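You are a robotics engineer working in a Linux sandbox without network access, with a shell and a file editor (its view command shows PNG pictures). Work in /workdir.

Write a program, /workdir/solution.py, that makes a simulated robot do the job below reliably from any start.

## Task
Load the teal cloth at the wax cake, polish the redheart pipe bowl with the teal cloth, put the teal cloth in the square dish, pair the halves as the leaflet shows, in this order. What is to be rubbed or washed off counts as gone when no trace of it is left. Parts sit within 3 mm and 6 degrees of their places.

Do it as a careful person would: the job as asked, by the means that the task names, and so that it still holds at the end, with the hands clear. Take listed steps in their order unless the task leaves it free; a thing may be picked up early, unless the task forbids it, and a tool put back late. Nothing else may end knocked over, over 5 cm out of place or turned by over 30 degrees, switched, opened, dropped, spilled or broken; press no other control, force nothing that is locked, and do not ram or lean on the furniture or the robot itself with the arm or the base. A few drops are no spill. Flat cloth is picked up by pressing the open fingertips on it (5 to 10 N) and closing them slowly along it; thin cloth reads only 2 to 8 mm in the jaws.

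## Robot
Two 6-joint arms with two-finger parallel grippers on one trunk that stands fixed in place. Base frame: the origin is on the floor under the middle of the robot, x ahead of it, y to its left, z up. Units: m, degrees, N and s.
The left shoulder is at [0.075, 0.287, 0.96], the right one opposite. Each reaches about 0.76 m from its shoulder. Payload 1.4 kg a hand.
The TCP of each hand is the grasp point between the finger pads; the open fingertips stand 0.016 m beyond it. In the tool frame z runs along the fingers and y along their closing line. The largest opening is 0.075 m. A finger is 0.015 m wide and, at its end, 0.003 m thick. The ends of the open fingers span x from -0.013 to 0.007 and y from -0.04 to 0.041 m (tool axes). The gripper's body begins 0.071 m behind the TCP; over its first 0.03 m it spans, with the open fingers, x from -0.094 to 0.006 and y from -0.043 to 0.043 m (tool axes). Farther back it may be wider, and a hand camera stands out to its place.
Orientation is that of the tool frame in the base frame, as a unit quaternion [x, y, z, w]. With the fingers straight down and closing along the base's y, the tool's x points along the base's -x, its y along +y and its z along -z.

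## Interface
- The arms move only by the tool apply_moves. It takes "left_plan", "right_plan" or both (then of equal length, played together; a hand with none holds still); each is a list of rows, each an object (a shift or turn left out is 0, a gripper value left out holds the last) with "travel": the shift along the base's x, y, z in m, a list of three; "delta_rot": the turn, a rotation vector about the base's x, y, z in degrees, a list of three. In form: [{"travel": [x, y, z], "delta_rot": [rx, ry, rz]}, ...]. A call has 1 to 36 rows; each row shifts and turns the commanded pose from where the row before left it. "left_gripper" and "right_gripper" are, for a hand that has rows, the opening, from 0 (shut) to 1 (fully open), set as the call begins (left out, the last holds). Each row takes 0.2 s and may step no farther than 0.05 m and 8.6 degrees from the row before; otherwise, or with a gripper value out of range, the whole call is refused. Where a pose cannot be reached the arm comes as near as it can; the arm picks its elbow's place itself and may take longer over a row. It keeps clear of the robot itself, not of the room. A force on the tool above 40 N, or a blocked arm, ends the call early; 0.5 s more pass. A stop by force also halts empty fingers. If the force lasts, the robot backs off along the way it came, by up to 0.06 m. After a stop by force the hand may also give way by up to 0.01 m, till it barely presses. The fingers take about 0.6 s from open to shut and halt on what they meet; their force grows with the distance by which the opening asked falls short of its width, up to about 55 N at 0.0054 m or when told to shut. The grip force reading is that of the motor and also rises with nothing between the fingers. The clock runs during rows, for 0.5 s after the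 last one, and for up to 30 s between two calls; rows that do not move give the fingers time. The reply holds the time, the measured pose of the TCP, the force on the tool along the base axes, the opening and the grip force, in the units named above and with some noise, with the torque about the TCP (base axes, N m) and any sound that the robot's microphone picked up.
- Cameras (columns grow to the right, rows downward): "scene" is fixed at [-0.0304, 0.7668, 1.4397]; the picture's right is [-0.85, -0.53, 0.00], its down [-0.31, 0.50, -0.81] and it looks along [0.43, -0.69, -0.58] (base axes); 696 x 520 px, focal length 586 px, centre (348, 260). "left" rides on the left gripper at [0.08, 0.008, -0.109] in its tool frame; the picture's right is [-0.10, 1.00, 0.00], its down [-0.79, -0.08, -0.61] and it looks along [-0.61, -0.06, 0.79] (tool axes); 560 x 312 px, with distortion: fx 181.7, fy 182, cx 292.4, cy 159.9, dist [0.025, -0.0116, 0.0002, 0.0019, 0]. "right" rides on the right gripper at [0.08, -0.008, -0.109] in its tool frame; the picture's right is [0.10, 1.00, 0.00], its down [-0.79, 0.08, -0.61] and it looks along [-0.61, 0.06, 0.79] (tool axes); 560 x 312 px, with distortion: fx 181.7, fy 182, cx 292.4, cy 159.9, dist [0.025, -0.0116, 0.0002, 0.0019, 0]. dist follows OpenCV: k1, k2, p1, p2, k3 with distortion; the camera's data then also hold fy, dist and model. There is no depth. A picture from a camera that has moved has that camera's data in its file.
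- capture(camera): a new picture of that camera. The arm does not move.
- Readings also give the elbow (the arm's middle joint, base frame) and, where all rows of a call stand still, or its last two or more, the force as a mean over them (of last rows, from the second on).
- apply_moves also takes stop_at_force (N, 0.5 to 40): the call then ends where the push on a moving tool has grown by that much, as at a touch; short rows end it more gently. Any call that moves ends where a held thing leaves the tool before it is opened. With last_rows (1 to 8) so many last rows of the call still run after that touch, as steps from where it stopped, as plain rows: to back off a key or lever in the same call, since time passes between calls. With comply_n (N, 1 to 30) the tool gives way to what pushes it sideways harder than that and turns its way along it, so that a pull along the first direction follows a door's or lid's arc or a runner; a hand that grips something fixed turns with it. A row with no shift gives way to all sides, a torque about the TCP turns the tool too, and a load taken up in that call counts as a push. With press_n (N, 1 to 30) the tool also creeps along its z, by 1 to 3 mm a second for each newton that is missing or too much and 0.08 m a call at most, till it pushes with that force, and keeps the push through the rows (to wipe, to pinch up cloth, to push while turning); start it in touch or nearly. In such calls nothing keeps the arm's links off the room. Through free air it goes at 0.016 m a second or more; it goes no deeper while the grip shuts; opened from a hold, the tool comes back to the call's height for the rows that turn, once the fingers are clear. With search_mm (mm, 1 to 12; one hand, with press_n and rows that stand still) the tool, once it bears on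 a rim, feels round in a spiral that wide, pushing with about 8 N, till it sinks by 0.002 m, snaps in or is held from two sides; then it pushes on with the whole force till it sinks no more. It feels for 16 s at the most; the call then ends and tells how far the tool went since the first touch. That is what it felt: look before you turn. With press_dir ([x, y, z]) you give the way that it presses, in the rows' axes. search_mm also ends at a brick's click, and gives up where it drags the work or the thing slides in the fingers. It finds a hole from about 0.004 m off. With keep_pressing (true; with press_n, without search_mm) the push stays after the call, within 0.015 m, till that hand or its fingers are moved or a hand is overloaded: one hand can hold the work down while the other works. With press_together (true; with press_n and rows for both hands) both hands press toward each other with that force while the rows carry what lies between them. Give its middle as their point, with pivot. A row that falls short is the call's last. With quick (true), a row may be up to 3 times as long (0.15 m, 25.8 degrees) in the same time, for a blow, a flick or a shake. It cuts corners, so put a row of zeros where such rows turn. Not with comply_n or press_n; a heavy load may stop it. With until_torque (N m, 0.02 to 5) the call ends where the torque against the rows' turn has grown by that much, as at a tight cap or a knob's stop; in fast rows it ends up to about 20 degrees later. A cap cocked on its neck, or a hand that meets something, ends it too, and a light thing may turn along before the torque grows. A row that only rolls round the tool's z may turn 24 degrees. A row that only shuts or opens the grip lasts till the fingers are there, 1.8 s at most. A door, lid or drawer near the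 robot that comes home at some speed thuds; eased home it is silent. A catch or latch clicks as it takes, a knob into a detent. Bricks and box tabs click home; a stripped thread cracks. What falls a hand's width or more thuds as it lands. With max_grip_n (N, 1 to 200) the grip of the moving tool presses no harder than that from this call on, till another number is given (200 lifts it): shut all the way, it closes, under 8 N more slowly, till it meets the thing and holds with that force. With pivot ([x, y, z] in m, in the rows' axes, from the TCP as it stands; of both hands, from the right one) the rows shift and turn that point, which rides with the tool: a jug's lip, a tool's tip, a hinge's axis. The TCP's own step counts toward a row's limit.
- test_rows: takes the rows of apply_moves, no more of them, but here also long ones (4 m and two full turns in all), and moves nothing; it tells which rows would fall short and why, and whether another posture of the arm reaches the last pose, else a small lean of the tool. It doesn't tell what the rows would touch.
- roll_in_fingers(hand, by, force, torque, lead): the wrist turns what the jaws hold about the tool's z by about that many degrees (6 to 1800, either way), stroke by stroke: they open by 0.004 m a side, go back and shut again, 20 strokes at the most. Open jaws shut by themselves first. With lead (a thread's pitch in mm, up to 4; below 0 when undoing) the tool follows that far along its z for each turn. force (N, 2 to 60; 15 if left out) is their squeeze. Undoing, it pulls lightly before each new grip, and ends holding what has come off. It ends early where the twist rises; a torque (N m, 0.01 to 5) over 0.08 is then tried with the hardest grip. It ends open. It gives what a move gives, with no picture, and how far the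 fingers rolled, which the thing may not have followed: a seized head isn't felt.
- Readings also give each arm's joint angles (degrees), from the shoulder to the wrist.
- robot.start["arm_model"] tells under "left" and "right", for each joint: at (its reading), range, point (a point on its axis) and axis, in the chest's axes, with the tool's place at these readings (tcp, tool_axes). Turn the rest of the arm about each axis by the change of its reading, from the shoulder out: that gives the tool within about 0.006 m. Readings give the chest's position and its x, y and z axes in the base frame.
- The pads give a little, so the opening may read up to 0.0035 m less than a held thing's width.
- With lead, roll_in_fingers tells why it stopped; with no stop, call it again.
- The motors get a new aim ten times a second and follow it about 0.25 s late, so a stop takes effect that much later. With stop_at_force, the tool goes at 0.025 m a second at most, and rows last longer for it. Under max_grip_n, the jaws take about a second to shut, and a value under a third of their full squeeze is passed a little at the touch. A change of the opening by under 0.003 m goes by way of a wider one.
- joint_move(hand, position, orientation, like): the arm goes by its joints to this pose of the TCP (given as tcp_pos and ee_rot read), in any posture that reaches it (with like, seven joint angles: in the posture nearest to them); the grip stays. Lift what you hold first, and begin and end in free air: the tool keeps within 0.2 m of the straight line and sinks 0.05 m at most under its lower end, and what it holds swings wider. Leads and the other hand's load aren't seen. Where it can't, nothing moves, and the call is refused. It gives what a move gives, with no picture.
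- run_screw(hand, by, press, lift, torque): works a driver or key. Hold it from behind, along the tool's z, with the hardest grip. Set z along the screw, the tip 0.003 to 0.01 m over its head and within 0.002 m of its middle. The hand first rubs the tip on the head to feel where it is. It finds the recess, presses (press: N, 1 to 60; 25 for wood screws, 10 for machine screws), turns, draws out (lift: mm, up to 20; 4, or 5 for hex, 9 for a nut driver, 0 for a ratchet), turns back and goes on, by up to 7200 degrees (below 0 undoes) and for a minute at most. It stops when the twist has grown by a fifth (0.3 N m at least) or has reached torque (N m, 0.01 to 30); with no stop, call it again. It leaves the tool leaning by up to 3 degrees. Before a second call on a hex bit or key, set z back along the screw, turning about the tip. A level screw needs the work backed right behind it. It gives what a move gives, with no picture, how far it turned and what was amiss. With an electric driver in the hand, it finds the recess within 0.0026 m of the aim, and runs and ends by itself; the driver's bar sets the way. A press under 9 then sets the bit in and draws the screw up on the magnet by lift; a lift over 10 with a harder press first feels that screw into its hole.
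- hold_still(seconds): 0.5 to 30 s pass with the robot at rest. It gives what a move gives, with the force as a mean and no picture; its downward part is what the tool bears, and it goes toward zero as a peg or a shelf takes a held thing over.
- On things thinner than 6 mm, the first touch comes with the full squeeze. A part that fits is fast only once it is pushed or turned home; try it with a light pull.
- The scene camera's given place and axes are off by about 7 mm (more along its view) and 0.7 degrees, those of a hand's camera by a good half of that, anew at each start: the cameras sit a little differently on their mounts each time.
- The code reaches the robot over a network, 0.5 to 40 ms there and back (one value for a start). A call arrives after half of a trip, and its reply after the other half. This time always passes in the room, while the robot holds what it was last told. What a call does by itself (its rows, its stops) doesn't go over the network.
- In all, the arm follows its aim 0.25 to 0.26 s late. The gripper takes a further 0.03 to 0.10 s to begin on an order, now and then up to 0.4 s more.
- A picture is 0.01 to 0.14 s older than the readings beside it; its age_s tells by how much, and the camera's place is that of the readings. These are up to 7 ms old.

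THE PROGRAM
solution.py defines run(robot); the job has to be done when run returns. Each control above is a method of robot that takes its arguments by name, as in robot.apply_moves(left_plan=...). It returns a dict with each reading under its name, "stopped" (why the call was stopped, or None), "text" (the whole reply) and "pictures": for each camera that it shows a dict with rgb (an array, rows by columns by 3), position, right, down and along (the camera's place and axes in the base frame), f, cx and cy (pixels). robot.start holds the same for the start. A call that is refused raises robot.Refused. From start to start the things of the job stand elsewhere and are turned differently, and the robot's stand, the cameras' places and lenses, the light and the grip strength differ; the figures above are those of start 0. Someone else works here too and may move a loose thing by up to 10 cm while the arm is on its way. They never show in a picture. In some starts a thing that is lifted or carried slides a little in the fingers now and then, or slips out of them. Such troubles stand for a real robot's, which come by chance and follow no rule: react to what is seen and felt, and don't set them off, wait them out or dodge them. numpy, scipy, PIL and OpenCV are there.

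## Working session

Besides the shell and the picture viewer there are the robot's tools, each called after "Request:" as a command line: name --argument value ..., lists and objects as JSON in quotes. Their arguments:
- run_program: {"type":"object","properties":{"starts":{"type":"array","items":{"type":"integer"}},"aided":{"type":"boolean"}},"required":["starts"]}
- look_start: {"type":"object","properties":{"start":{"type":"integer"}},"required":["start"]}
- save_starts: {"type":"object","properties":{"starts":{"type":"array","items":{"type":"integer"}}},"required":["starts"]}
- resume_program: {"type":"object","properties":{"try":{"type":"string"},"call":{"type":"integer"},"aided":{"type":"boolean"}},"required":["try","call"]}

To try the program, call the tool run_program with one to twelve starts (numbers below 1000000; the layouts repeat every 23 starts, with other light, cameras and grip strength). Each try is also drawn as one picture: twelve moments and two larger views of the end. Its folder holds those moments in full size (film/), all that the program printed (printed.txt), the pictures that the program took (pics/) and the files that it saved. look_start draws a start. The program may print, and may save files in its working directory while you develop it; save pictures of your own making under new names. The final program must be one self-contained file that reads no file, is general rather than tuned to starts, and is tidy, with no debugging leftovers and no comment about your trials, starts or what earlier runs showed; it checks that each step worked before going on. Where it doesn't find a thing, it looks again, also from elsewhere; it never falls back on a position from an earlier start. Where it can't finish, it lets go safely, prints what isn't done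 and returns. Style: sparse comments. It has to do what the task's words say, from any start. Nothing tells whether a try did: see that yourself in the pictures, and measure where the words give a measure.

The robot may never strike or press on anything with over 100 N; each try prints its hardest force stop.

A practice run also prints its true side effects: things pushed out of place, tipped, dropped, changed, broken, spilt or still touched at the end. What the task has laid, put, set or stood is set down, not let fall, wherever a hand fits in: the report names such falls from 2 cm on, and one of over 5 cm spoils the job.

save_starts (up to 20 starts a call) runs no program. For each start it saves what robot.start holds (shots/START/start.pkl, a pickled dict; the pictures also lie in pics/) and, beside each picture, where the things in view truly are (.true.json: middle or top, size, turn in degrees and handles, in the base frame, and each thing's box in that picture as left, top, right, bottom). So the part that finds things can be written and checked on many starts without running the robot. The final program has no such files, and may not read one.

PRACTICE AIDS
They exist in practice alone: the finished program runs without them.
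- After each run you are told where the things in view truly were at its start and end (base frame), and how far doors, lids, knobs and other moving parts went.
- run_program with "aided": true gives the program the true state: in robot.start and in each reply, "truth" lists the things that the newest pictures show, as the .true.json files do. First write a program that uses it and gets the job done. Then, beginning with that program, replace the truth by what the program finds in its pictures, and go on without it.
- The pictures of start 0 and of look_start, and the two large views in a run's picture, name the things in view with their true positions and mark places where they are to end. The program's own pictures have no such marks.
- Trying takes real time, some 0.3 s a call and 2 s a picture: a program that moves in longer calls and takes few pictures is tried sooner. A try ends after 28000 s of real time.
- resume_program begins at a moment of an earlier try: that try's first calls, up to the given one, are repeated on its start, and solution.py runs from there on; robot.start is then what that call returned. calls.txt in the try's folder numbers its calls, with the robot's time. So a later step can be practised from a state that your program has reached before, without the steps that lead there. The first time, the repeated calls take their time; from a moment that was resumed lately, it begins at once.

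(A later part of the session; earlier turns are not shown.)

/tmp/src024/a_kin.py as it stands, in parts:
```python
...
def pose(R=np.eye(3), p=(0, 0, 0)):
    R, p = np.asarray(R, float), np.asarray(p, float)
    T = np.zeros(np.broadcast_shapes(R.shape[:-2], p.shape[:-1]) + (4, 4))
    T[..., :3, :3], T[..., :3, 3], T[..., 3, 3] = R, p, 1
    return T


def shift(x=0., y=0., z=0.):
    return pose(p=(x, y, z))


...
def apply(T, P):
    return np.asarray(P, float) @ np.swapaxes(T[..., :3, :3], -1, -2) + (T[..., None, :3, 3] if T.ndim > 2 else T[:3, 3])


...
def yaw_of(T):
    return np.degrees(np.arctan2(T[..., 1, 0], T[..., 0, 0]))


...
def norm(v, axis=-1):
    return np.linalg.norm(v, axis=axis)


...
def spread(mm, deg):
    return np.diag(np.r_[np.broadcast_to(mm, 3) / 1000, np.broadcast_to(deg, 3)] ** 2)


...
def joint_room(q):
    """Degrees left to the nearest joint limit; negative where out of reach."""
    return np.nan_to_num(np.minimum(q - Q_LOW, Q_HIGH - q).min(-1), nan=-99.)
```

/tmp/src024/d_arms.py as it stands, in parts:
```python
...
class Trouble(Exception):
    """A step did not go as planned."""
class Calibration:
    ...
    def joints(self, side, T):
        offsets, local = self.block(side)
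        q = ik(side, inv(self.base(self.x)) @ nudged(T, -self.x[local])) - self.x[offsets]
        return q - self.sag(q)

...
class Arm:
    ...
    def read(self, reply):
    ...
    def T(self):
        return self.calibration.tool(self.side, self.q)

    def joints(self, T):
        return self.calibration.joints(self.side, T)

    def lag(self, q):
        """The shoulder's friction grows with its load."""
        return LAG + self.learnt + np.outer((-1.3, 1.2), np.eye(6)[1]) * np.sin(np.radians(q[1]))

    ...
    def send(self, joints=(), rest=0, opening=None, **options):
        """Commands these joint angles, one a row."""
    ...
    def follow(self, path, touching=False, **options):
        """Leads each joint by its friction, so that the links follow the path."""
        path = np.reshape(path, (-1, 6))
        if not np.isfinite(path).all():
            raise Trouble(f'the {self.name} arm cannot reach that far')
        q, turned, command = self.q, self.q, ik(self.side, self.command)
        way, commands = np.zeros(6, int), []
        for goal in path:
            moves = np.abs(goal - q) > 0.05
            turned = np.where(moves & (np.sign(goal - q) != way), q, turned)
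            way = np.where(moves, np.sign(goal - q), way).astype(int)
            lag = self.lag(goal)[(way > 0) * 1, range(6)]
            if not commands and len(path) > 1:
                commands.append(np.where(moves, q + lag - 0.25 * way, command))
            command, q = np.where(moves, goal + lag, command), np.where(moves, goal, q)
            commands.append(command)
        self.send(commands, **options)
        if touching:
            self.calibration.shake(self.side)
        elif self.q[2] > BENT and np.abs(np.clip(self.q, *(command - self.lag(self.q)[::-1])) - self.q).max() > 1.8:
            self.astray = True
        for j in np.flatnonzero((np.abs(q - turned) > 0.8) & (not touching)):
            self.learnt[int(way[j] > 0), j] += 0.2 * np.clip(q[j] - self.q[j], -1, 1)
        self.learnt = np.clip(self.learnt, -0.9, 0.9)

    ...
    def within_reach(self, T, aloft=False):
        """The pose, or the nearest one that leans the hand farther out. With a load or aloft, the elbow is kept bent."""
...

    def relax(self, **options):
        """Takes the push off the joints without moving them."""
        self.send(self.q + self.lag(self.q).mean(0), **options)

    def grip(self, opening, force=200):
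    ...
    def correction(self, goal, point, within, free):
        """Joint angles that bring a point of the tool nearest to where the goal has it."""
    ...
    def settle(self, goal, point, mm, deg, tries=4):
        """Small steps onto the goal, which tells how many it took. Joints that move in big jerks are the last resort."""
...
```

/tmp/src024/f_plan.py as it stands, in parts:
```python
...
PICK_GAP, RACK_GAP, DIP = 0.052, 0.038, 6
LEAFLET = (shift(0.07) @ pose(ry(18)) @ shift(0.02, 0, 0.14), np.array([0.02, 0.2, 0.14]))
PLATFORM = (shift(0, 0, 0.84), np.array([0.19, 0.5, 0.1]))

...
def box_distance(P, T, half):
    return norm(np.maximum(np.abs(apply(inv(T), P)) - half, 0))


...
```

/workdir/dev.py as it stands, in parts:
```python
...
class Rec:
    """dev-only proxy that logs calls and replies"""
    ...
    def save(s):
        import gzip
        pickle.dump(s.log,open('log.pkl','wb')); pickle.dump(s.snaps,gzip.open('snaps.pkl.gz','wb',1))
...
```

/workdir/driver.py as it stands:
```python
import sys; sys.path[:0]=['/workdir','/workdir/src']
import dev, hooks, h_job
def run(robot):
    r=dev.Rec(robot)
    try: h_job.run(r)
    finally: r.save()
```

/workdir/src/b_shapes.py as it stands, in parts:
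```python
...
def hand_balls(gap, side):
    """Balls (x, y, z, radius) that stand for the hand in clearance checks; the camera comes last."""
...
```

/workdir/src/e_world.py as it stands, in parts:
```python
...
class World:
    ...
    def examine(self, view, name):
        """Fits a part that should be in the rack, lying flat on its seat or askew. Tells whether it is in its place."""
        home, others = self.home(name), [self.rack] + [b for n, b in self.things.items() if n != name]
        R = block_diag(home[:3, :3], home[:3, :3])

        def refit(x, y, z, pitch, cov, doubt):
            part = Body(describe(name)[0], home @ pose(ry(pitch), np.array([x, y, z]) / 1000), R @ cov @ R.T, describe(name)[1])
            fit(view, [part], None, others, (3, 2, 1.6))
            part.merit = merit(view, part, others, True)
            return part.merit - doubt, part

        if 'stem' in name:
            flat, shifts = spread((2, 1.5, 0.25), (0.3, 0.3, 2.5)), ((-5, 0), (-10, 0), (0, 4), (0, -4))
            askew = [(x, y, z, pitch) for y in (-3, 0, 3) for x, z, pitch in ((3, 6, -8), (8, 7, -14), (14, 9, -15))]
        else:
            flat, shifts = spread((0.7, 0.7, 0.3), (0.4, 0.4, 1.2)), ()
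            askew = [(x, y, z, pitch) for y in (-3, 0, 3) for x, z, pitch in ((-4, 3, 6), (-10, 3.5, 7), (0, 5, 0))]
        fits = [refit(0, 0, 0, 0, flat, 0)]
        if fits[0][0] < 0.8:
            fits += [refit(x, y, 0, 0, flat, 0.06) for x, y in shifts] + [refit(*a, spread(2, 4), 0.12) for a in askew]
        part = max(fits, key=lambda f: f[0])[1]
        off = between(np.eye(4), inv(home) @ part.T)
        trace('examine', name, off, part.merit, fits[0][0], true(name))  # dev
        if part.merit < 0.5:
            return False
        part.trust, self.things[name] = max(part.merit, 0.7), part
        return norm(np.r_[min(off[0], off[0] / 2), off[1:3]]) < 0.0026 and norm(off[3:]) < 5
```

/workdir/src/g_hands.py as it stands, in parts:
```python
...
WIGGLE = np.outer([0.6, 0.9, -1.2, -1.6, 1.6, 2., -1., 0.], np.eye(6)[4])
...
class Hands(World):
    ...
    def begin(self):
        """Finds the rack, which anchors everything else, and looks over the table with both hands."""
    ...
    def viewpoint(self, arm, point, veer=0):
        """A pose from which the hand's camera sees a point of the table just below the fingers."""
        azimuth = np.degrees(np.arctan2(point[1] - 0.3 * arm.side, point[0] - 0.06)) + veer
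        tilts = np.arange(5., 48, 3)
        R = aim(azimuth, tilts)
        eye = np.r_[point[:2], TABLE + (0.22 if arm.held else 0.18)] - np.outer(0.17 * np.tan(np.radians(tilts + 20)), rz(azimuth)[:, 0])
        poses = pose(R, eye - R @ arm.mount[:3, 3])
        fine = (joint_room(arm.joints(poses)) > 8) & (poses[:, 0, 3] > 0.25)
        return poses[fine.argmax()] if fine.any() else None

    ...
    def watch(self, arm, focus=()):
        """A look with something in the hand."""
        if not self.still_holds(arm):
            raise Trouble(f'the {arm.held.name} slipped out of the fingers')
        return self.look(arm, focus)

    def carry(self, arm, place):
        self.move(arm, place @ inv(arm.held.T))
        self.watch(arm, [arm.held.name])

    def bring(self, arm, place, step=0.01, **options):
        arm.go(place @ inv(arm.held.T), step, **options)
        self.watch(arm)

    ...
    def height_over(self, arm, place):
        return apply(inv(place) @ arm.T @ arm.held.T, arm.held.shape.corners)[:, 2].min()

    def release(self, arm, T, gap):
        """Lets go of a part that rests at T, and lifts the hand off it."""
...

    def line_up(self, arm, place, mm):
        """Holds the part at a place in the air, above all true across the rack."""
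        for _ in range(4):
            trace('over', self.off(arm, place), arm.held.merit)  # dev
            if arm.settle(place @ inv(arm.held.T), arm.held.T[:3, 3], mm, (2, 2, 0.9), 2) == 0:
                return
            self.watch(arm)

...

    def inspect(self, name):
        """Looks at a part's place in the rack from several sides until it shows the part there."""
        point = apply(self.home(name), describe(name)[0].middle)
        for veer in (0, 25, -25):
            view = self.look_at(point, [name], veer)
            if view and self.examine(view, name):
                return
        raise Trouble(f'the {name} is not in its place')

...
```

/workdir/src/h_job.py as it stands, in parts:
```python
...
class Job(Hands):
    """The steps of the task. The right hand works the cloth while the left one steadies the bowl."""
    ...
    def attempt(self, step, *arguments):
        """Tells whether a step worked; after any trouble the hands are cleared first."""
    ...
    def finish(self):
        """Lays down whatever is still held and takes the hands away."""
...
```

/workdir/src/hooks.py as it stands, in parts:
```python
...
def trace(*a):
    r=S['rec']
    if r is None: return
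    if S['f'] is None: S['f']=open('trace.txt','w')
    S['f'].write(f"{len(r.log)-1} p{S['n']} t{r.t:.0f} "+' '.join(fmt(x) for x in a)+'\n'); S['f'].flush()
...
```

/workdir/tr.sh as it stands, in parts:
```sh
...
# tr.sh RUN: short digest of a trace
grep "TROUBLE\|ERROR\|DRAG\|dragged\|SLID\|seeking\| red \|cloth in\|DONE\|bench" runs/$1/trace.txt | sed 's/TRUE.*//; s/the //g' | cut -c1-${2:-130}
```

View /workdir/v/a.jpg

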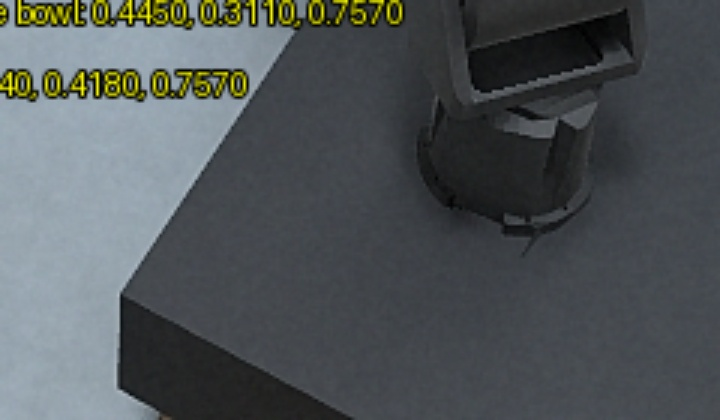

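```bash
cd /workdir && python - <<'E'
p='src/f_plan.py'; s=open(p).read()
s=s.replace("PLATFORM = (shift(0, 0, 0.84), np.array([0.19, 0.5, 0.1]))","PLATFORM = (shift(0, 0, 0.86), np.array([0.19, 0.5, 0.08]))")
open(p,'w').write(s)
p='src/g_hands.py'; s=open(p).read()
s=s.replace("""        fine = (joint_room(arm.joints(poses)) > 8) & (poses[:, 0, 3] > 0.25)
""","""        balls = hand_balls(OPEN, arm.side)
        fine = (joint_room(arm.joints(poses)) > 8) & (box_distance(apply(poses, balls[:, :3]), *PLATFORM) > balls[:, 3] + 0.02).all(-1)
""")
open(p,'w').write(s)
E
cp driver.py solution.py
for s in 35 40 45; do echo == $s; grep " pushed \|examine .* stem\|DONE.*stem\|TROUBLE" runs/024_start$s/trace.txt | sed 's/^\([0-9]*\) p\([0-9]*\) t[0-9]* /p\2 /; s/heart//' | cut -c1-140; done
```

```text
== 35
p37 TROUBLE the red bowl has moved
p160 pushed [0.8 -0.8 0.7 0.1 0.5 0.4] 0.44 [-15.9 0.6 2.2]
p161 examine boxwood stem [-1.1 -0.6 0.3 -0.0 0.1 -0.7] 0.57 0.57 TRUE [1.0, 123.0, 44.0] 0.0 0
p161 DONE boxwood stem TRUE [1.0, 123.0, 44.0] 0.0 0
p171 pushed [0.1 -0.9 0.8 -0.1 -2.3 -0.2] -0.19 [-6.7 0.5 3.6]
p172 examine holly stem [-0.8 -0.8 0.4 -0.0 -0.1 -0.3] 0.68 0.68 TRUE [1.0, -1.0, 43.0] 0.0 0
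p172 DONE holly stem TRUE [1.0, -1.0, 43.0] 0.0 0
p188 pushed [3.2 -1.2 0.3 -0.1 0.2 -0.2] 0.17 [-15.5 4.2 3.2]
p189 examine ebony stem [3.3 -1.3 -0.2 0.0 0.1 -0.9] 0.69 0.69 TRUE [1.0, -64.0, 44.0] 0.0 0
p189 DONE ebony stem TRUE [1.0, -64.0, 44.0] 0.0 0
p207 pushed [1.9 -0.6 0.7 0.1 -0.7 -0.2] 0.35 [-16.1 8.0 0.9]
p208 examine red stem [2.2 -2.2 0.0 -0.0 0.2 -3.4] 0.58 0.58 TRUE [0.0, -127.0, 43.0] 0.0 0
p208 DONE red stem TRUE [0.0, -127.0, 43.0] 0.0 0
p237 TROUBLE the purple stem did not get to its place
p240 TROUBLE the right arm was stopped: stopped in row 13 (right hand): the force on the tool passed its limit at 40 N (the readings are fro
p271 pushed [4.0 0.3 -0.2 0.1 -0.0 0.1] -0.26 [-14.3 1.1 0.9]
p272 examine purple stem [0.5 -0.1 0.0 0.0 0.1 -0.4] 0.58 0.58 TRUE [1.0, 62.0, 43.0] 0.0 0
p272 DONE purple stem TRUE [1.0, 62.0, 43.0] 0.0 0
p273 examine boxwood stem [0.7 -0.2 0.1 0.2 -0.1 -0.4] 0.72 0.72 TRUE [1.0, 123.0, 44.0] 0.0 0
p273 examine purple stem [1.6 0.8 -0.1 -0.1 0.2 0.5] 0.66 0.66 TRUE [1.0, 62.0, 43.0] 0.0 0
p273 examine holly stem [0.2 -1.1 0.3 -0.1 -0.2 -0.5] 0.81 0.81 TRUE [1.0, -1.0, 43.0] 0.0 0
p273 examine ebony stem [0.9 -1.6 -0.1 -0.1 0.2 -0.3] 0.68 0.68 TRUE [1.0, -64.0, 44.0] 0.0 0
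p273 examine red stem [1.1 -2.2 -0.1 0.1 0.1 -0.6] 0.87 0.87 TRUE [0.0, -127.0, 43.0] 0.0 0
== 40
p42 TROUBLE the red bowl has moved
p43 TROUBLE the holly bowl is not where it was
p117 pushed [1.0 0.3 0.3 0.2 0.7 -0.2] -0.04 [-14.5 2.2 3.0]
p118 examine boxwood stem [0.2 0.1 0.4 -0.0 -0.2 -0.4] 0.70 0.70 TRUE [1.0, 124.0, 43.0] 0.0 0
p118 DONE boxwood stem TRUE [1.0, 124.0, 43.0] 0.0 0
p127 pushed [3.0 0.6 -0.5 -0.0 0.2 0.2] -0.62 [-14.6 -8.0 1.8]
p128 examine ebony stem [2.7 0.6 0.1 0.0 0.1 -0.0] 0.77 0.77 TRUE [0.0, -62.0, 44.0] 0.0 0
p128 DONE ebony stem TRUE [0.0, -62.0, 44.0] 0.0 0
p152 pushed [3.5 -1.4 -0.9 -0.2 0.0 -0.4] -0.96 [-16.2 5.9 0.1]
p153 examine purple stem [0.6 -1.0 -0.0 -0.0 0.1 -1.3] 0.51 0.51 TRUE [0.0, 60.0, 43.0] 0.0 0
p153 DONE purple stem TRUE [0.0, 60.0, 43.0] 0.0 0
p173 pushed [2.1 -0.3 0.2 -0.3 0.6 0.1] -0.13 [-16.1 -5.8 1.9]
p174 examine red stem [0.7 -0.4 0.1 -0.0 -0.1 0.2] 0.81 0.81 TRUE [0.0, -125.0, 43.0] 0.0 0
p174 DONE red stem TRUE [0.0, -125.0, 43.0] 0.0 0
p175 TROUBLE the holly bowl is not where it was
p201 pushed [5.3 -1.3 -1.2 -0.1 -6.9 -0.3] -4.03 [4.1 -2.3 3.1]
p202 examine holly stem [-0.1 -0.9 0.4 -0.0 -0.2 -0.5] 0.76 0.76 TRUE [1.0, -1.0, 43.0] 0.0 0
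p202 DONE holly stem TRUE [1.0, -1.0, 43.0] 0.0 0
p203 examine boxwood stem [1.1 0.1 0.0 0.0 0.0 0.2] 0.94 0.94 TRUE [1.0, 124.0, 43.0] 0.0 0
p203 examine purple stem [1.6 -0.9 0.0 0.1 0.1 -0.3] 0.76 0.76 TRUE [0.0, 60.0, 43.0] 0.0 0
p203 examine holly stem [0.9 -1.1 -0.0 0.1 -0.0 0.8] 0.81 0.81 TRUE [1.0, -1.0, 43.0] 0.0 0
p203 examine ebony stem [1.6 -0.5 -0.1 0.1 0.2 0.7] 0.69 0.69 TRUE [0.0, -62.0, 44.0] 0.0 0
p203 examine red stem [1.0 -0.3 -0.0 -0.0 -0.0 0.9] 0.82 0.82 TRUE [0.0, -125.0, 43.0] 0.0 0
== 45
p87 TROUBLE the holly bowl does not go into its place
p146 pushed [-0.2 -1.4 1.0 -0.0 0.6 -0.2] 0.75 [-15.9 2.5 2.7]
p147 examine boxwood stem [0.7 -1.5 0.4 0.0 -0.1 -0.9] 0.80 0.80 TRUE [0.0, 122.0, 43.0] -1.0 0
p147 DONE boxwood stem TRUE [0.0, 122.0, 43.0] -1.0 0
p165 pushed [1.2 -1.5 0.3 0.0 0.2 -0.5] 0.16 [-11.9 3.4 1.5]
p166 examine purple stem [1.2 -0.3 -0.0 0.0 -0.0 -1.1] 0.74 0.74 TRUE [0.0, 61.0, 44.0] 0.0 0
p166 DONE purple stem TRUE [0.0, 61.0, 44.0] 0.0 0
p176 pushed [0.8 1.6 0.3 -0.2 0.0 0.3] 0.25 [-14.6 -8.0 2.8]
p177 examine ebony stem [2.5 1.7 -0.0 0.0 0.1 0.3] 0.72 0.72 TRUE [0.0, -61.0, 43.0] 0.0 0
p177 DONE ebony stem TRUE [0.0, -61.0, 43.0] 0.0 0
p185 pushed [2.0 4.3 0.0 0.4 -0.2 0.4] -0.14 [-13.6 -6.8 1.0]
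p191 pushed [1.9 2.9 0.1 0.3 -0.4 0.5] -0.11 [-15.4 -6.3 0.8]
p197 pushed [2.2 3.5 -0.2 0.3 -0.1 0.5] -0.29 [-16.5 -6.2 1.7]
p197 TROUBLE the red stem does not go into its place
p229 pushed [-0.9 -0.6 0.6 0.2 0.9 0.0] 0.16 [-14.8 4.9 3.0]
p230 examine holly stem [-0.7 -0.7 0.3 0.0 0.0 -0.8] 0.64 0.64 TRUE [0.0, -1.0, 44.0] 0.0 0
p230 DONE holly stem TRUE [0.0, -1.0, 44.0] 0.0 0
p239 pushed [3.0 1.4 -0.3 0.2 0.4 0.3] -0.45 [-14.5 -6.3 0.8]
p240 examine red stem [1.6 1.3 0.1 -0.1 -0.1 0.5] 0.78 0.78 TRUE [0.0, -123.0, 43.0] 0.0 0
p240 DONE red stem TRUE [0.0, -123.0, 43.0] 0.0 0
p241 examine boxwood stem [2.1 0.9 -0.2 0.1 -0.0 0.8] 0.95 0.79 TRUE [0.0, 122.0, 43.0] -1.0 0
p241 examine purple stem [1.5 0.9 0.1 0.1 0.1 -0.2] 0.54 0.54 TRUE [0.0, 61.0, 44.0] 0.0 0
p241 examine holly stem [1.4 -0.3 0.1 -0.0 -0.0 0.5] 0.66 0.66 TRUE [0.0, -1.0, 44.0] 0.0 0
p241 examine ebony stem [1.7 1.4 -0.1 -0.0 0.1 0.6] 0.73 0.73 TRUE [0.0, -61.0, 43.0] 0.0 0
p241 examine red stem [1.2 1.2 -0.1 -0.1 0.0 -0.9] 0.89 0.89 TRUE [0.0, -123.0, 43.0] 0.0 0
```

```bash
cd /workdir && for s in 35 40 45; do echo == $s; awk '/LEG .* stem/{on=1} /LEG .* bowl/{on=0} on' runs/024_start$s/trace.txt | grep " over \| down \| pushed \|LEG" | awk '{a[NR]=$0} /pushed/{print a[NR-2]; print a[NR-1]; print a[NR]}' | sed 's/^\([0-9]*\) p\([0-9]*\) t[0-9]* /c\1 /' | awk '{gsub(/[\[\]]/,""); if($2=="over") printf "%s over y%s yaw%s", $1,$4,$8; else if ($2=="down") printf " | down x%s y%s z%s yaw%s",$3,$4,$9,$8; else printf " | pushed x%s y%s yaw%s F %s %s\n",$3,$4,$8,$10,$11}'; done
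```

```text
== 35
c425 over y-0.7 yaw-0.2 | down x-8.9 y-0.2 z0.39 yaw-0.1 | pushed x0.8 y-0.8 yaw0.4 F -15.9 0.6
c451 over y-0.1 yaw0.1 | down x-4.1 y-0.7 z0.36 yaw0.0 | pushed x0.1 y-0.9 yaw-0.2 F -6.7 0.5
c496 over y0.2 yaw0.1 | down x-7.4 y-1.3 z1.58 yaw-0.1 | pushed x3.2 y-1.2 yaw-0.2 F -15.5 4.2
c544 over y0.2 yaw-0.1 | down x-4.6 y-1.4 z0.35 yaw-0.3 | pushed x1.9 y-0.6 yaw-0.2 F -16.1 8.0
c733 over y0.3 yaw0.0 | down x-6.1 y0.5 z-0.51 yaw0.1 | pushed x4.0 y0.3 yaw0.1 F -14.3 1.1
== 40
c319 over y0.4 yaw0.1 | down x-6.6 y0.0 z0.31 yaw0.2 | pushed x1.0 y0.3 yaw-0.2 F -14.5 2.2
c345 over y-0.1 yaw0.1 | down x-7.8 y0.1 z-0.56 yaw0.1 | pushed x3.0 y0.6 yaw0.2 F -14.6 -8.0
c403 over y-0.8 yaw-0.1 | down x-6.0 y-0.6 z0.67 yaw0.1 | pushed x3.5 y-1.4 yaw-0.4 F -16.2 5.9
c460 over y-0.7 yaw0.1 | down x-6.2 y1.2 z0.13 yaw0.1 | pushed x2.1 y-0.3 yaw0.1 F -16.1 -5.8
c526 over y0.2 yaw-0.0 | down x-7.5 y0.2 z-2.92 yaw-0.0 | pushed x5.3 y-1.3 yaw-0.3 F 4.1 -2.3
== 45
c412 over y-0.4 yaw-0.1 | down x-8.1 y-0.1 z1.12 yaw-0.1 | pushed x-0.2 y-1.4 yaw-0.2 F -15.9 2.5
c461 over y-0.2 yaw0.1 | down x-9.9 y0.4 z0.22 yaw0.2 | pushed x1.2 y-1.5 yaw-0.5 F -11.9 3.4
c491 over y-0.6 yaw0.1 | down x-6.4 y0.2 z0.21 yaw0.1 | pushed x0.8 y1.6 yaw0.3 F -14.6 -8.0
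c512 over y0.4 yaw-0.1 | down x-4.2 y2.6 z2.65 yaw-0.2 | pushed x2.0 y4.3 yaw0.4 F -13.6 -6.8
c525 over y0.4 yaw0.1 | down x-5.5 y1.9 z3.88 yaw0.1 | pushed x1.9 y2.9 yaw0.5 F -15.4 -6.3
c538 over y0.2 yaw0.1 | down x-5.7 y0.3 z0.28 yaw-0.1 | pushed x2.2 y3.5 yaw0.5 F -16.5 -6.2
c621 over y0.2 yaw0.3 | down x-9.6 y-1.0 z0.34 yaw0.1 | pushed x-0.9 y-0.6 yaw0.0 F -14.8 4.9
c645 over y0.7 yaw0.1 | down x-6.1 y0.9 z-0.47 yaw0.3 | pushed x3.0 y1.4 yaw0.3 F -14.5 -6.3
```

```bash
cd /workdir && cat lagd.py; grep -n " p7[0-9] \| p8[0-7] " runs/024_start45/trace.txt | cut -c1-120 | tail -32
```

```text
from exp import *
from d_arms import Arm, Calibration
def series(run):
    log=dev.load(run); rd=lambda r,h: pose(Rotation.from_quat(r[h+'_ee_rot']).as_matrix(),r[h+'_tcp_pos'])
    c={h:rd(log[0][2],h) for h in SIDE}; out=[]
    A={}
    for h in SIDE:
        a=Arm.__new__(Arm); a.name,a.side,a.q=h,SIDE[h],None; a.read(log[0][2]); A[h]=a
    for i,(n,kw,r) in enumerate(log[1:],1):
        if 'refused' in r or n=='capture': 
            continue
        for h in SIDE:
            q0=A[h].q.copy(); c0=ik(SIDE[h],c[h]); A[h].q=None; A[h].read(r); path=[]
            if n=='joint_move' and kw['hand']==h: c[h]=pose(Rotation.from_quat(kw['orientation']).as_matrix(),kw['position']); path=[ik(SIDE[h],c[h])]
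            if n=='apply_moves' and h+'_plan' in kw:
                for x in kw[h+'_plan']:
                    c[h]=pose(turn(x.get('delta_rot',[0,0,0]))@c[h][:3,:3],c[h][:3,3]+x.get('travel',[0,0,0])); path.append(ik(SIDE[h],c[h]))
            if r['stopped']: c[h]=rd(r,h)
            if path: out.append(dict(i=i,h=h,q0=q0,c0=c0,q=A[h].q.copy(),c=ik(SIDE[h],c[h]),path=np.array(path),t=r['t'],F=r[h+'_contact_force'],gap=r[h+'_finger_gap'],later=A[h].q.copy()))
    return out
if __name__=='__main__':
    for o in series(sys.argv[1]):
        if int(sys.argv[2])<=o['i']<=int(sys.argv[3]):
            f=lambda v:' '.join(f'{x:6.2f}' for x in v)
            print(o['i'],o['h'][0],len(o['path']),'dc',f(o['c']-o['c0']),'| dq',f(o['q']-o['q0']),'| lag',f(o['c']-o['q']))
106:226 p70 t450 examine purpleheart bowl [0.2 -0.6 0.1 0.0 -0.1 -0.2] 0.72 0.72 TRUE [0.0, 61.0, 27.0] 0.0 0
107:226 p70 t450 DONE purpleheart bowl TRUE [0.0, 61.0, 27.0] 0.0 0
108:226 p70 t450 LEG holly bowl left True 14.01 tilt 54.00 gap 38.00 [574.6 46.3] -0.86
109:231 p72 t459 reach 0.03 True 0.69 [-1.9 0.5 -2.5 0.2 0.2 -0.9]
110:235 p73 t462 reach 0.03 True 0.67 [0.3 -0.2 -0.8 1.7 0.7 1.7]
111:237 p74 t464 reach 0.01 True 0.73 [-1.6 -0.1 -4.6 0.2 0.6 0.5]
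112:240 p75 t466 reach 0.01 True 0.77 [-0.3 0.3 -1.7 1.0 -0.2 -0.8]
113:242 p76 t468 reach 0.00 True 0.90 [0.5 -0.8 -0.5 -0.1 -0.2 -0.6]
114:243 p76 t471 shut 25.40
115:244 p77 t471 in hand [2.5 -1.8 -0.1 0.6 0.1 -0.1]
116:249 p79 t480 over [-0.6 -0.0 1.4 0.1 0.4 0.1] 0.90
117:251 p80 t484 dipped [-6.4 -5.9 8.1 -0.9 5.9 0.5] [-6.5 4.3 4.6]
118:256 p82 t491 over [-0.5 -1.8 2.1 -0.0 -0.0 0.2] 0.90
119:258 p83 t492 over [0.1 -0.3 1.4 0.7 -0.1 0.1] 0.90
120:260 p84 t496 dipped [-5.6 -5.3 7.9 -0.2 5.5 0.9] [-6.2 3.6 4.4]
121:265 p86 t502 over [0.7 -0.4 2.3 -0.1 -0.1 -0.0] 0.90
122:267 p87 t506 dipped [-4.6 -2.8 7.7 -1.0 5.5 1.2] [-7.9 4.6 4.4]
123:267 p87 t506 TROUBLE the holly bowl does not go into its place
```

```bash
cd /workdir && python lagd.py 024_start45 505 540 | cut -c1-175; python lagd.py 024_start45 247 266| cut -c1-175; python sn.py 024_start45 "[182,184,185,79,80,84]" 3 2 "(150,60,430,260)"
```

```text
505 r 2 dc   0.16  -3.72  -0.00  -1.27  -0.19  -0.10 | dq   0.13  -0.30   0.02  -1.49  -0.69  -0.12 | lag   0.71  -1.52   0.03  -1.01  -1.09  -0.95
506 r 6 dc   0.00   0.00   0.00   0.00   0.00   0.00 | dq   0.01  -0.16   0.10  -0.30  -0.02   0.02 | lag   0.70  -1.36  -0.08  -0.71  -1.07  -0.97
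508 r 8 dc   0.00 -10.77  -5.14  16.20   0.00  -0.00 | dq   0.20 -10.82  -3.29  13.81   0.00  -0.09 | lag   0.51  -1.31  -1.92   1.68  -1.07  -0.88
509 r 20 dc  10.05  37.49 -61.24  41.08  10.37   3.42 | dq   9.91  33.79 -62.90  44.01   8.40   1.99 | lag   0.65   2.39  -0.26  -1.25   0.89   0.56
511 r 5 dc  -1.54   1.85  -1.60  -3.09   0.33   0.19 | dq  -0.47   2.40  -0.62  -2.94   0.12   0.19 | lag  -0.42   1.84  -1.23  -1.41   1.11   0.55
513 r 6 dc   0.00   1.16   0.00  -0.00   0.10  -1.74 | dq  -0.03   0.40  -0.00  -1.09   0.20  -0.48 | lag  -0.39   2.60  -1.23  -0.32   1.00  -0.71
515 r 8 dc  -0.52   2.96  -5.56   3.79   0.11   2.43 | dq  -0.23   2.43  -3.78   1.49   0.49   0.88 | lag  -0.68   3.13  -3.01   1.97   0.63   0.83
517 r 6 dc   1.81  -8.19  -1.52   4.18  -2.50   0.00 | dq   0.61  -3.25  -2.83   4.80  -0.90   0.30 | lag   0.51  -1.81  -1.70   1.36  -0.97   0.53
518 r 9 dc   0.16   2.15   9.06  -6.05   2.18  -2.41 | dq   0.12  -1.55   6.94  -3.27   0.41  -1.18 | lag   0.55   1.89   0.42  -1.43   0.81  -0.69
520 r 6 dc  -1.42   1.59   0.65  -2.46   0.15   1.90 | dq  -0.42   1.41   1.41  -3.01   0.19   0.40 | lag  -0.45   2.08  -0.34  -0.87   0.76   0.81
522 r 2 dc  -0.04  -4.39   0.00  -0.95  -2.28  -0.03 | dq  -0.09  -0.73   0.47  -0.72  -0.39   0.18 | lag  -0.40  -1.58  -0.81  -1.09  -1.13   0.60
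524 r 2 dc   0.00   0.00  -0.00   0.00  -0.49  -0.00 | dq  -0.02  -0.08   0.12  -0.08  -0.18   0.02 | lag  -0.38  -1.50  -0.92  -1.01  -1.45   0.58
526 r 6 dc   0.00   4.54   0.00  -0.00   2.87  -1.78 | dq   0.01   0.36   0.19  -0.90   0.47  -0.33 | lag  -0.39   2.68  -1.11  -0.11   0.95  -0.86
528 r 8 dc  -0.51   4.18  -8.10   5.18   0.09   2.35 | dq  -0.24   2.99  -4.61   2.00   0.22   0.81 | lag  -0.65   3.87  -4.60   3.07   0.82   0.68
530 r 6 dc   1.69  -8.13  -1.51   4.36  -2.44   0.00 | dq   0.45  -2.49  -4.48   5.92  -0.49   0.41 | lag   0.58  -1.77  -1.63   1.52  -1.13   0.26
531 r 9 dc   0.29   1.93   9.41  -6.41  -0.26  -2.44 | dq   0.39  -2.00   7.28  -3.52  -0.33  -1.43 | lag   0.49   2.17   0.50  -1.37  -1.06  -0.75
533 r 5 dc  -1.40   1.65   0.68  -2.39   2.28   1.88 | dq  -0.39   1.63   1.54  -2.28   0.21   0.53 | lag  -0.52   2.19  -0.35  -1.49   1.02   0.60
535 r 2 dc  -0.07  -4.32  -0.00  -1.19   0.13   0.00 | dq  -0.30  -0.29   0.18  -1.42   0.28   0.08 | lag  -0.29  -1.83  -0.53  -1.26   0.88   0.52
537 r 2 dc   0.00  -0.31   0.00  -0.00   0.00  -1.64 | dq  -0.00  -0.22   0.08  -0.23   0.03  -0.08 | lag  -0.29  -1.93  -0.61  -1.03   0.84  -1.05
539 r 6 dc   0.00   4.94   0.00  -0.00   0.33  -0.04 | dq   0.01   0.70   0.13  -0.46   0.10  -0.40 | lag  -0.29   2.31  -0.74  -0.57   1.07  -0.69
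248 l 7 dc   0.05   3.27  -3.05  -2.53   0.44   0.01 | dq  -0.04   3.12  -1.00  -2.51   0.39   0.09 | lag  -0.57   1.57  -1.28  -1.73   1.37   0.89
250 l 15 dc   0.00   1.88   0.00   0.00  -0.97   0.75 | dq  -0.21   1.25  -0.61  -1.20  -0.09   0.81 | lag  -0.36   2.21  -0.67  -0.53   0.49   0.82
252 l 7 dc  -0.00 -10.67  -3.57  11.19   0.00  -0.00 | dq   0.08  -6.37  -2.11   8.80  -0.02   0.11 | lag  -0.44  -2.09  -2.13   1.86   0.51   0.72
253 l 10 dc   1.14   5.41   6.98  -9.35  -0.00  -2.85 | dq   0.44   1.58   4.38  -6.11   0.02  -1.39 | lag   0.26   1.73   0.47  -1.38   0.49  -0.74
255 l 7 dc  -1.31   3.35  -3.38  -2.16   1.16   2.14 | dq  -0.61   3.47  -1.37  -2.08   0.58   0.69 | lag  -0.44   1.61  -1.54  -1.46   1.07   0.71
257 l 2 dc   0.00   0.30   0.00   0.00   0.43  -2.17 | dq   0.01   0.13  -0.03  -0.13   0.30  -0.82 | lag  -0.44   1.78  -1.51  -1.33   1.21  -0.64
259 l 15 dc  -0.00   1.66  -0.00   0.00  -0.71   2.54 | dq  -0.19   1.40  -1.07  -0.57   0.22   1.40 | lag  -0.25   2.04  -0.44  -0.77   0.28   0.50
261 l 7 dc   0.00 -10.50  -3.89  11.44   0.00   0.00 | dq   0.06  -6.46  -1.77   8.31  -0.03  -0.08 | lag  -0.31  -1.99  -2.55   2.36   0.31   0.58
262 l 10 dc   1.28   5.16   7.24  -9.24  -2.51  -2.40 | dq   0.58   1.56   3.97  -5.13  -1.09  -1.04 | lag   0.38   1.61   0.71  -1.75  -1.11  -0.79
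264 l 7 dc   0.00   3.23  -3.14  -2.67   2.82   2.01 | dq   0.12   3.36  -1.01  -2.80   0.33   0.23 | lag   0.26   1.48  -1.42  -1.62   1.38   0.99
266 l 15 dc  -0.00   2.01   0.00   0.00  -0.87   0.66 | dq  -0.01   1.34  -0.49  -1.20   0.27   1.18 | lag   0.27   2.15  -0.92  -0.43   0.24   0.48
```

View /workdir/v/a.jpg

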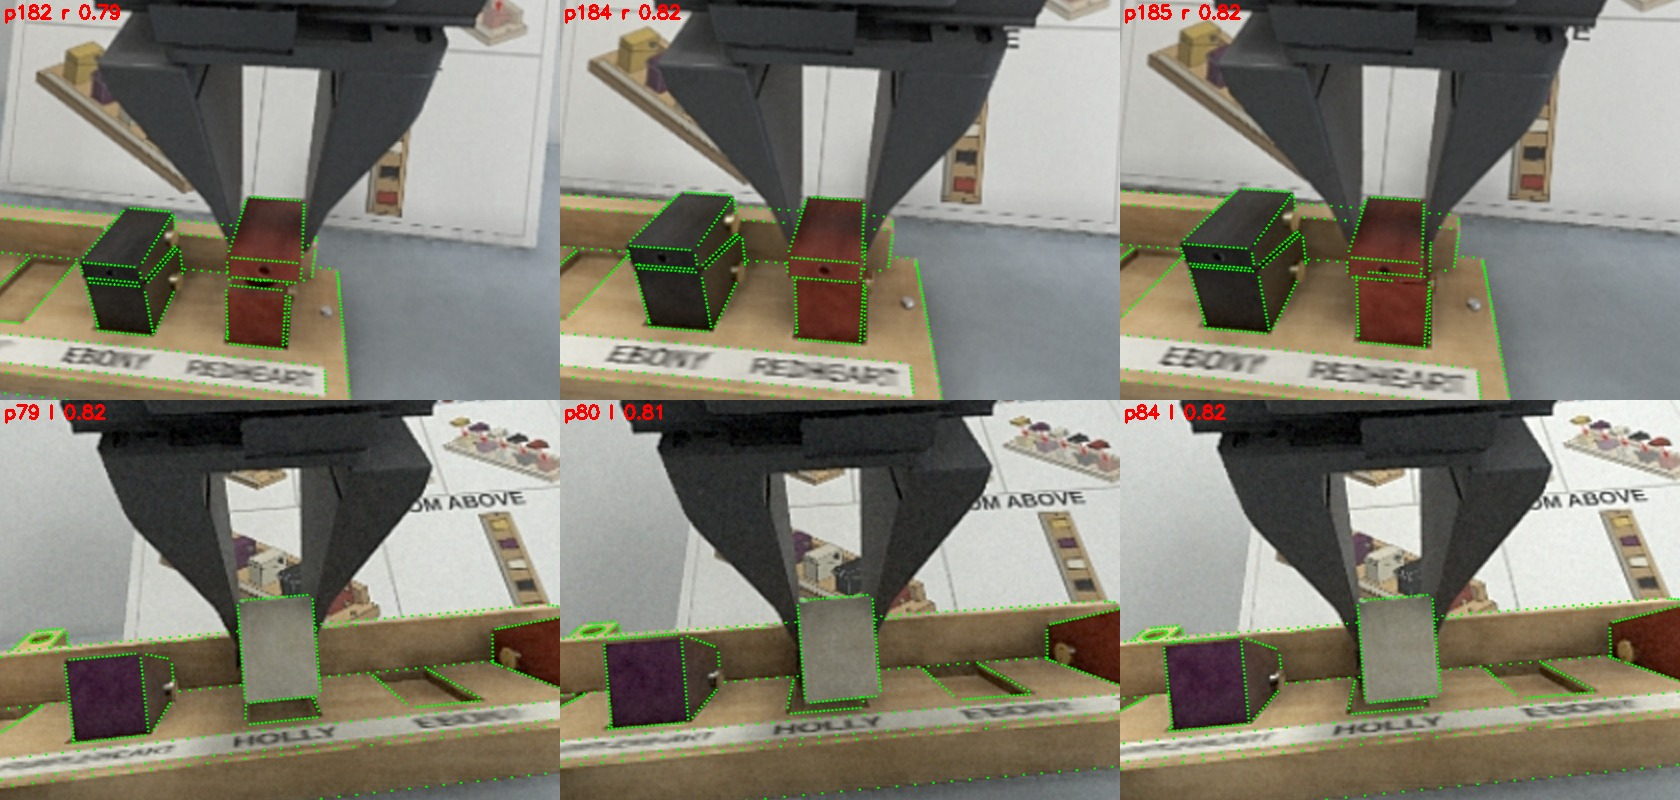

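```bash
cd /workdir && for s in 35 40 41 45; do echo == $s; grep " over \| dipped \| sunk \|LEG.*bowl" runs/024_start$s/trace.txt | awk '/LEG/{h=$7} {a[NR]=$0} /dipped/{print h, a[NR-1]; print h, a[NR]} /sunk/{print h,$0}' | awk '{gsub(/[\[\]]/,""); if($5=="over") printf "\n%s %s x%s y%s z%s", $1,$2,$6,$7,$8; else printf " | %s x%s y%s z%s",$5,$6,$7,$8}'; echo; done | cut -c1-110
```

```text
== 35

left 210 x1.7 y-0.5 z1.7 | dipped x-7.1 y0.5 z3.5 | sunk x2.0 y0.6 z1.6
left 251 x-2.4 y0.4 z0.6 | dipped x-12.2 y0.5 z4.7 | sunk x1.0 y0.8 z-0.1
left 295 x-0.3 y-0.2 z2.2 | dipped x-10.2 y0.2 z3.8 | sunk x1.9 y0.3 z1.0
left 335 x-1.8 y0.3 z-0.2 | dipped x-7.5 y-0.1 z5.0 | sunk x-0.6 y0.3 z0.8
left 379 x-0.6 y0.3 z1.0 | dipped x-8.7 y0.8 z3.3 | sunk x2.0 y-0.0 z-0.8
== 40

right 173 x0.2 y0.5 z0.9 | dipped x-9.3 y0.0 z4.2 | sunk x0.6 y0.5 z0.8
left 223 x2.5 y-0.3 z2.7 | dipped x-11.0 y0.5 z4.9 | sunk x1.0 y1.1 z2.0
left 270 x1.0 y-0.5 z0.8 | dipped x-8.6 y0.7 z3.6 | sunk x2.7 y0.5 z-1.3
left 435 x2.4 y0.1 z0.3 | dipped x-8.3 y-0.6 z3.5 | sunk x2.1 y-1.3 z0.1
left 490 x-1.0 y-0.4 z0.8 | dipped x-11.9 y-0.7 z4.5 | sunk x-1.9 y-3.4 z4.8
left 501 x0.9 y-0.4 z1.4 | dipped x-7.9 y0.5 z2.8 | sunk x-1.6 y0.2 z-1.2
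== 41

left 229 x0.8 y-0.3 z1.6 | dipped x-9.0 y0.8 z4.9 | sunk x0.7 y-0.8 z0.8
left 273 x1.6 y-0.0 z1.1 | dipped x-6.1 y0.2 z4.1 | sunk x1.0 y0.1 z-0.3
left 325 x-2.4 y0.2 z-2.6 | dipped x-12.9 y0.8 z4.4 | sunk x0.1 y-0.1 z-0.1
left 367 x-1.4 y0.4 z-0.2 | dipped x-8.4 y-0.4 z3.5 | sunk x0.3 y-0.2 z-0.4
left 482 x-3.2 y0.8 z-4.2 | dipped x-12.5 y0.4 z8.0
left 501 x-6.3 y-0.6 z-4.0 | dipped x-15.8 y-0.8 z8.5
left 520 x15.9 y-3.3 z20.9 | dipped x11.0 y-4.2 z30.2
left 607 x-1.8 y-0.6 z-2.3 | dipped x-11.3 y0.4 z5.0 | sunk x-8.6 y0.0 z5.8
left 616 x-2.1 y0.6 z-0.4 | dipped x-10.5 y-0.2 z4.9 | sunk x-8.5 y-0.4 z5.7
left 625 x-2.6 y-0.1 z1.5 | dipped x-12.1 y0.6 z5.0 | sunk x-8.3 y-0.2 z5.7
left 670 x-1.1 y-0.6 z1.4 | dipped x-9.8 y-0.5 z3.1 | sunk x-3.8 y-0.4 z2.9
left 697 x-1.6 y0.5 z0.4 | dipped x-10.1 y1.7 z2.9 | sunk x-3.5 y1.7 z3.7
left 706 x-0.6 y0.4 z1.5 | dipped x-10.9 y0.6 z1.9 | sunk x-3.2 y0.2 z3.0
== 45

left 193 x0.9 y-0.6 z0.6 | dipped x-6.5 y-0.6 z3.0 | sunk x4.2 y-1.6 z-1.4
left 219 x0.7 y-0.0 z-1.1 | dipped x-7.9 y-0.3 z4.2 | sunk x0.0 y-0.4 z0.1
left 249 x-0.6 y-0.0 z1.4 | dipped x-6.4 y-5.9 z8.1
left 258 x0.1 y-0.3 z1.4 | dipped x-5.6 y-5.3 z7.9
left 265 x0.7 y-0.4 z2.3 | dipped x-4.6 y-2.8 z7.7
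left 322 x-1.8 y0.4 z-0.4 | dipped x-12.6 y-0.1 z3.7 | sunk x1.0 y-0.9 z-0.8
left 369 x0.1 y-0.5 z1.3 | dipped x-8.4 y0.3 z5.1 | sunk x-0.6 y-0.3 z0.8
left 567 x-2.5 y0.5 z-2.3 | dipped x-7.7 y-4.5 z7.8
left 574 x-1.3 y0.1 z0.5 | dipped x-8.4 y0.3 z3.9 | sunk x-1.5 y-0.2 z0.5
```

```bash
cd /workdir && python - <<'E'
p='src/d_arms.py'; s=open(p).read()
s=s.replace('''        """Leads each joint by its friction, so that the links follow the path."""''','''        """Leads each joint by its friction, so that the links follow the path. For a touch, idle joints are eased."""''')
s=s.replace('''        q, turned, command = self.q, self.q, ik(self.side, self.command)
''','''        q, turned, command = self.q, self.q, self.eased() if touching else ik(self.side, self.command)
''')
s=s.replace('''    def relax(self, **options):
        """Takes the push off the joints without moving them."""
        self.send(self.q + self.lag(self.q).mean(0), **options)
''','''    def eased(self):
        """The command that takes the push off the joints without moving them."""
        return self.q + self.lag(self.q).mean(0)

    def relax(self, **options):
        self.send(self.eased(), **options)
''')
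open(p,'w').write(s)

p='src/g_hands.py'; s=open(p).read()
a=s.index("    def line_up("); b=s.index("    def inspect(")
s=s[:a]+'''    def line_up(self, arm, place, mm, slant=0.):
        """Holds the part at a place in the air, above all true to a line through it with this slant."""
        for _ in range(4):
            trace('over', self.off(arm, place), slant)  # dev
            goal = place @ shift(y=slant * np.clip(self.off(arm, place)[0], -0.003, 0.003))
            if arm.settle(goal @ inv(arm.held.T), arm.held.T[:3, 3], mm, (2, 2, 0.9), 2) == 0:
                return
            self.watch(arm)

    def steered(self, arm, place, mm, deg, joints):
        """Joint angles that bring the held part nearest to a place, by some joints only."""
        return arm.correction(place @ inv(arm.held.T), arm.held.T[:3, 3], np.sqrt(np.diag(spread(mm, deg))), joints)

    def holding(self, arm, place):
        return arm.joints(arm.within_reach(place @ inv(arm.held.T)))

    def seat_bowl(self, arm, home, aside):
        """The bowl's low end dips into the pocket, slides along it to the rail, and then the high end drops in."""
        def at(x, z, dip, y=0.):
            return home @ pose(ry(dip), (x, y, z))

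        self.carry(arm, at(-0.013, 0.035, DIP))
        self.bring(arm, at(-0.009, 0.014, DIP, aside), 0.007)
        self.line_up(arm, at(-0.009, 0.012, DIP, aside), (3, 0.7, 2.5))
        down = [self.steered(arm, at(0, z, DIP, aside), (30, 0.3, 0.3), (3, 30, 0.7), [1, 4, 5]) for z in (0., -0.004)]
        arm.follow(np.vstack([np.linspace(arm.q, down[0], 6)[1:], np.linspace(*down, 8) + WIGGLE]), touching=True, rest=1)
        self.watch(arm)
        trace('dipped', self.off(arm, home), arm.force)  # dev
        if self.off(arm, home)[2] > 0.0068:
            return False
        ahead = [self.holding(arm, at(*step)) for step in ((0.005, 0., DIP - 2), (0.003, -0.003, 0), (0., -0.006, 0))]
        path = [np.linspace(arm.q, ahead[0], 7)[1:], np.linspace(*ahead[:2], 3)[1:], np.linspace(*ahead[1:], 8) + WIGGLE / 2]
        arm.follow(np.vstack(path), touching=True, rest=1)
        self.watch(arm)
        trace('sunk', self.off(arm, home), arm.force)  # dev
        return apply(inv(home) @ arm.T @ arm.held.T, (-LENGTH / 2, 0, 0))[2] < 0.0035

    def seat_stem(self, arm, home, aside):
        """The stem comes down on the bowl's slope and slides on it to the rail, straight away from the shoulder.

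        The arm is stiff in that direction alone, so the stem sets out as far to the side as the slide will take back.
        """
        slant = np.tan(np.radians(self.holding(arm, home)[0] - yaw_of(home)))
        over = home @ shift(-0.006, aside - 0.006 * slant, 0.0045)
        self.carry(arm, home @ shift(-0.016, 0, 0.021))
        self.bring(arm, over @ shift(-0.002, -0.002 * slant, 0.0015), 0.007)
        self.line_up(arm, over, (2.8, 0.7, 2.2), slant)
        down = self.steered(arm, shift(z=-self.height_over(arm, home) - 0.002) @ arm.T @ arm.held.T, (99, 99, 0.3), 99, [1])
        arm.follow(np.linspace(arm.q, down, 5)[1:], touching=True, rest=1)
        self.watch(arm)
        trace('down', self.off(arm, home), self.height_over(arm, home) * 1e3, arm.force)  # dev
        ahead = self.steered(arm, home @ shift(0.004, 0, -0.001), (0.3, 99, 0.3), (99, 1, 99), [1, 2, 3])
        arm.follow(np.linspace(arm.q, ahead, 7)[1:], touching=True, rest=1)
        trace('force', arm.force)  # dev
        arm.relax(rest=1)
        self.watch(arm)
        off = self.off(arm, home)
        trace('pushed', off, self.height_over(arm, home) * 1e3, arm.force)  # dev
        return off[0] > -0.002 and abs(off[1]) < 0.0014 and abs(off[5]) < 3 and self.height_over(arm, home) < 0.004

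    def seat(self, arm, name):
        """Each new try aims off by half of what the last one strayed."""
        home, aside = self.home(name), 0.
        for _ in range(4):
            if (self.seat_bowl if 'bowl' in name else self.seat_stem)(arm, home, aside):
                break
            aside = np.clip(aside - 0.5 * self.off(arm, home)[1], -0.0025, 0.0025) * (0.5 if 'bowl' in name else 1)
        else:
            raise Trouble(f'the {name} does not go into its place')
        if not self.examine(self.release(arm, home, RACK_GAP), name):
            self.inspect(name)

'''+s[b:]
open(p,'w').write(s)
p='src/e_world.py'; s=open(p).read()
s=s.replace("return norm(np.r_[min(off[0], off[0] / 2), off[1:3]]) < 0.0026 and norm(off[3:]) < 5","return norm(np.r_[min(off[0], off[0] / 3), 1.25 * off[1], off[2]]) < 0.0026 and norm(off[3:]) < 5")
open(p,'w').write(s)
E
grep -n "def correction" -A9 src/d_arms.py
```

```text
263:    def correction(self, goal, point, within, free):
264-        """Joint angles that bring a point of the tool nearest to where the goal has it."""
265-        q = self.q.copy()
266-        for _ in range(2):
267-            miss = self.miss(goal, point, q)
268-            J = ((miss - self.miss(goal, point, q + 0.01 * np.eye(6))) * 100 / within).T[:, free]
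269-            q[free] += np.linalg.solve(J.T @ J + 0.03 * np.eye(len(free)), J.T @ (miss / within))
270-        return q
271-
272-    def settle(self, goal, point, mm, deg, tries=4):
```

```bash
cd /workdir && python - <<'E'
p='src/g_hands.py'; s=open(p).read()
s=s.replace("        return arm.correction(place @ inv(arm.held.T), arm.held.T[:3, 3],","        return arm.correction(arm.within_reach(place @ inv(arm.held.T)), arm.held.T[:3, 3],")
s=s.replace('''        home, aside = self.home(name), 0.
        for _ in range(4):
            if (self.seat_bowl if 'bowl' in name else self.seat_stem)(arm, home, aside):
                break
            aside = np.clip(aside - 0.5 * self.off(arm, home)[1], -0.0025, 0.0025) * (0.5 if 'bowl' in name else 1)
''','''        home, aside = self.home(name), 0.
        way_in, most = (self.seat_bowl, 0.001) if 'bowl' in name else (self.seat_stem, 0.0025)
        for _ in range(4):
            if way_in(arm, home, aside):
                break
            aside = np.clip(aside - 0.5 * self.off(arm, home)[1], -most, most)
''')
open(p,'w').write(s)
E
cat > x_pair.py <<'E'
import sys; sys.path[:0]=['/workdir','/workdir/src']
import dev, hooks
from h_job import *
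def run(robot):
    r=dev.Rec(robot)
    try:
        j=Job(r); j.begin(); j.attempt(j.pair_all)
        for n in ('holly stem','redheart stem','purpleheart stem'): j.attempt(j.pair,n)
        j.finish()
    except Exception:
        trace('ERROR', __import__('traceback').format_exc())
    finally: r.save()
E
cp x_pair.py solution.py
cat > seat.sh <<'E'
#!/bin/bash
# seat.sh RUN: seating digest
grep " over \| dipped \| sunk \|LEG\| down \| pushed \|DONE\|TROUBLE\|ERROR" runs/$1/trace.txt | awk '{gsub(/[\[\]]/,"")} $4=="LEG"{h=substr($5,1,3) substr($6,1,1) " " substr($7,1,1); n=0; o=""} $4=="over"{n++; o=sprintf("x%s y%s s%s",$5,$6,$11)} $4=="dipped"||($4=="down"&&o!=""){printf "\n%s %s n%d %s | x%s y%s z%s",h,$2,n,o,$5,$6,$7; n=0} $4=="sunk"||$4=="pushed"{printf " | x%s y%s z%s",$5,$6,$7} $4=="DONE"{printf " T %s %s %s",$8,$9,$10} $4=="TROUBLE"||$4=="ERROR"{printf "\n%s",substr($0,1,110)}'; echo
E
chmod +x seat.sh
```

```text
(no output)
```

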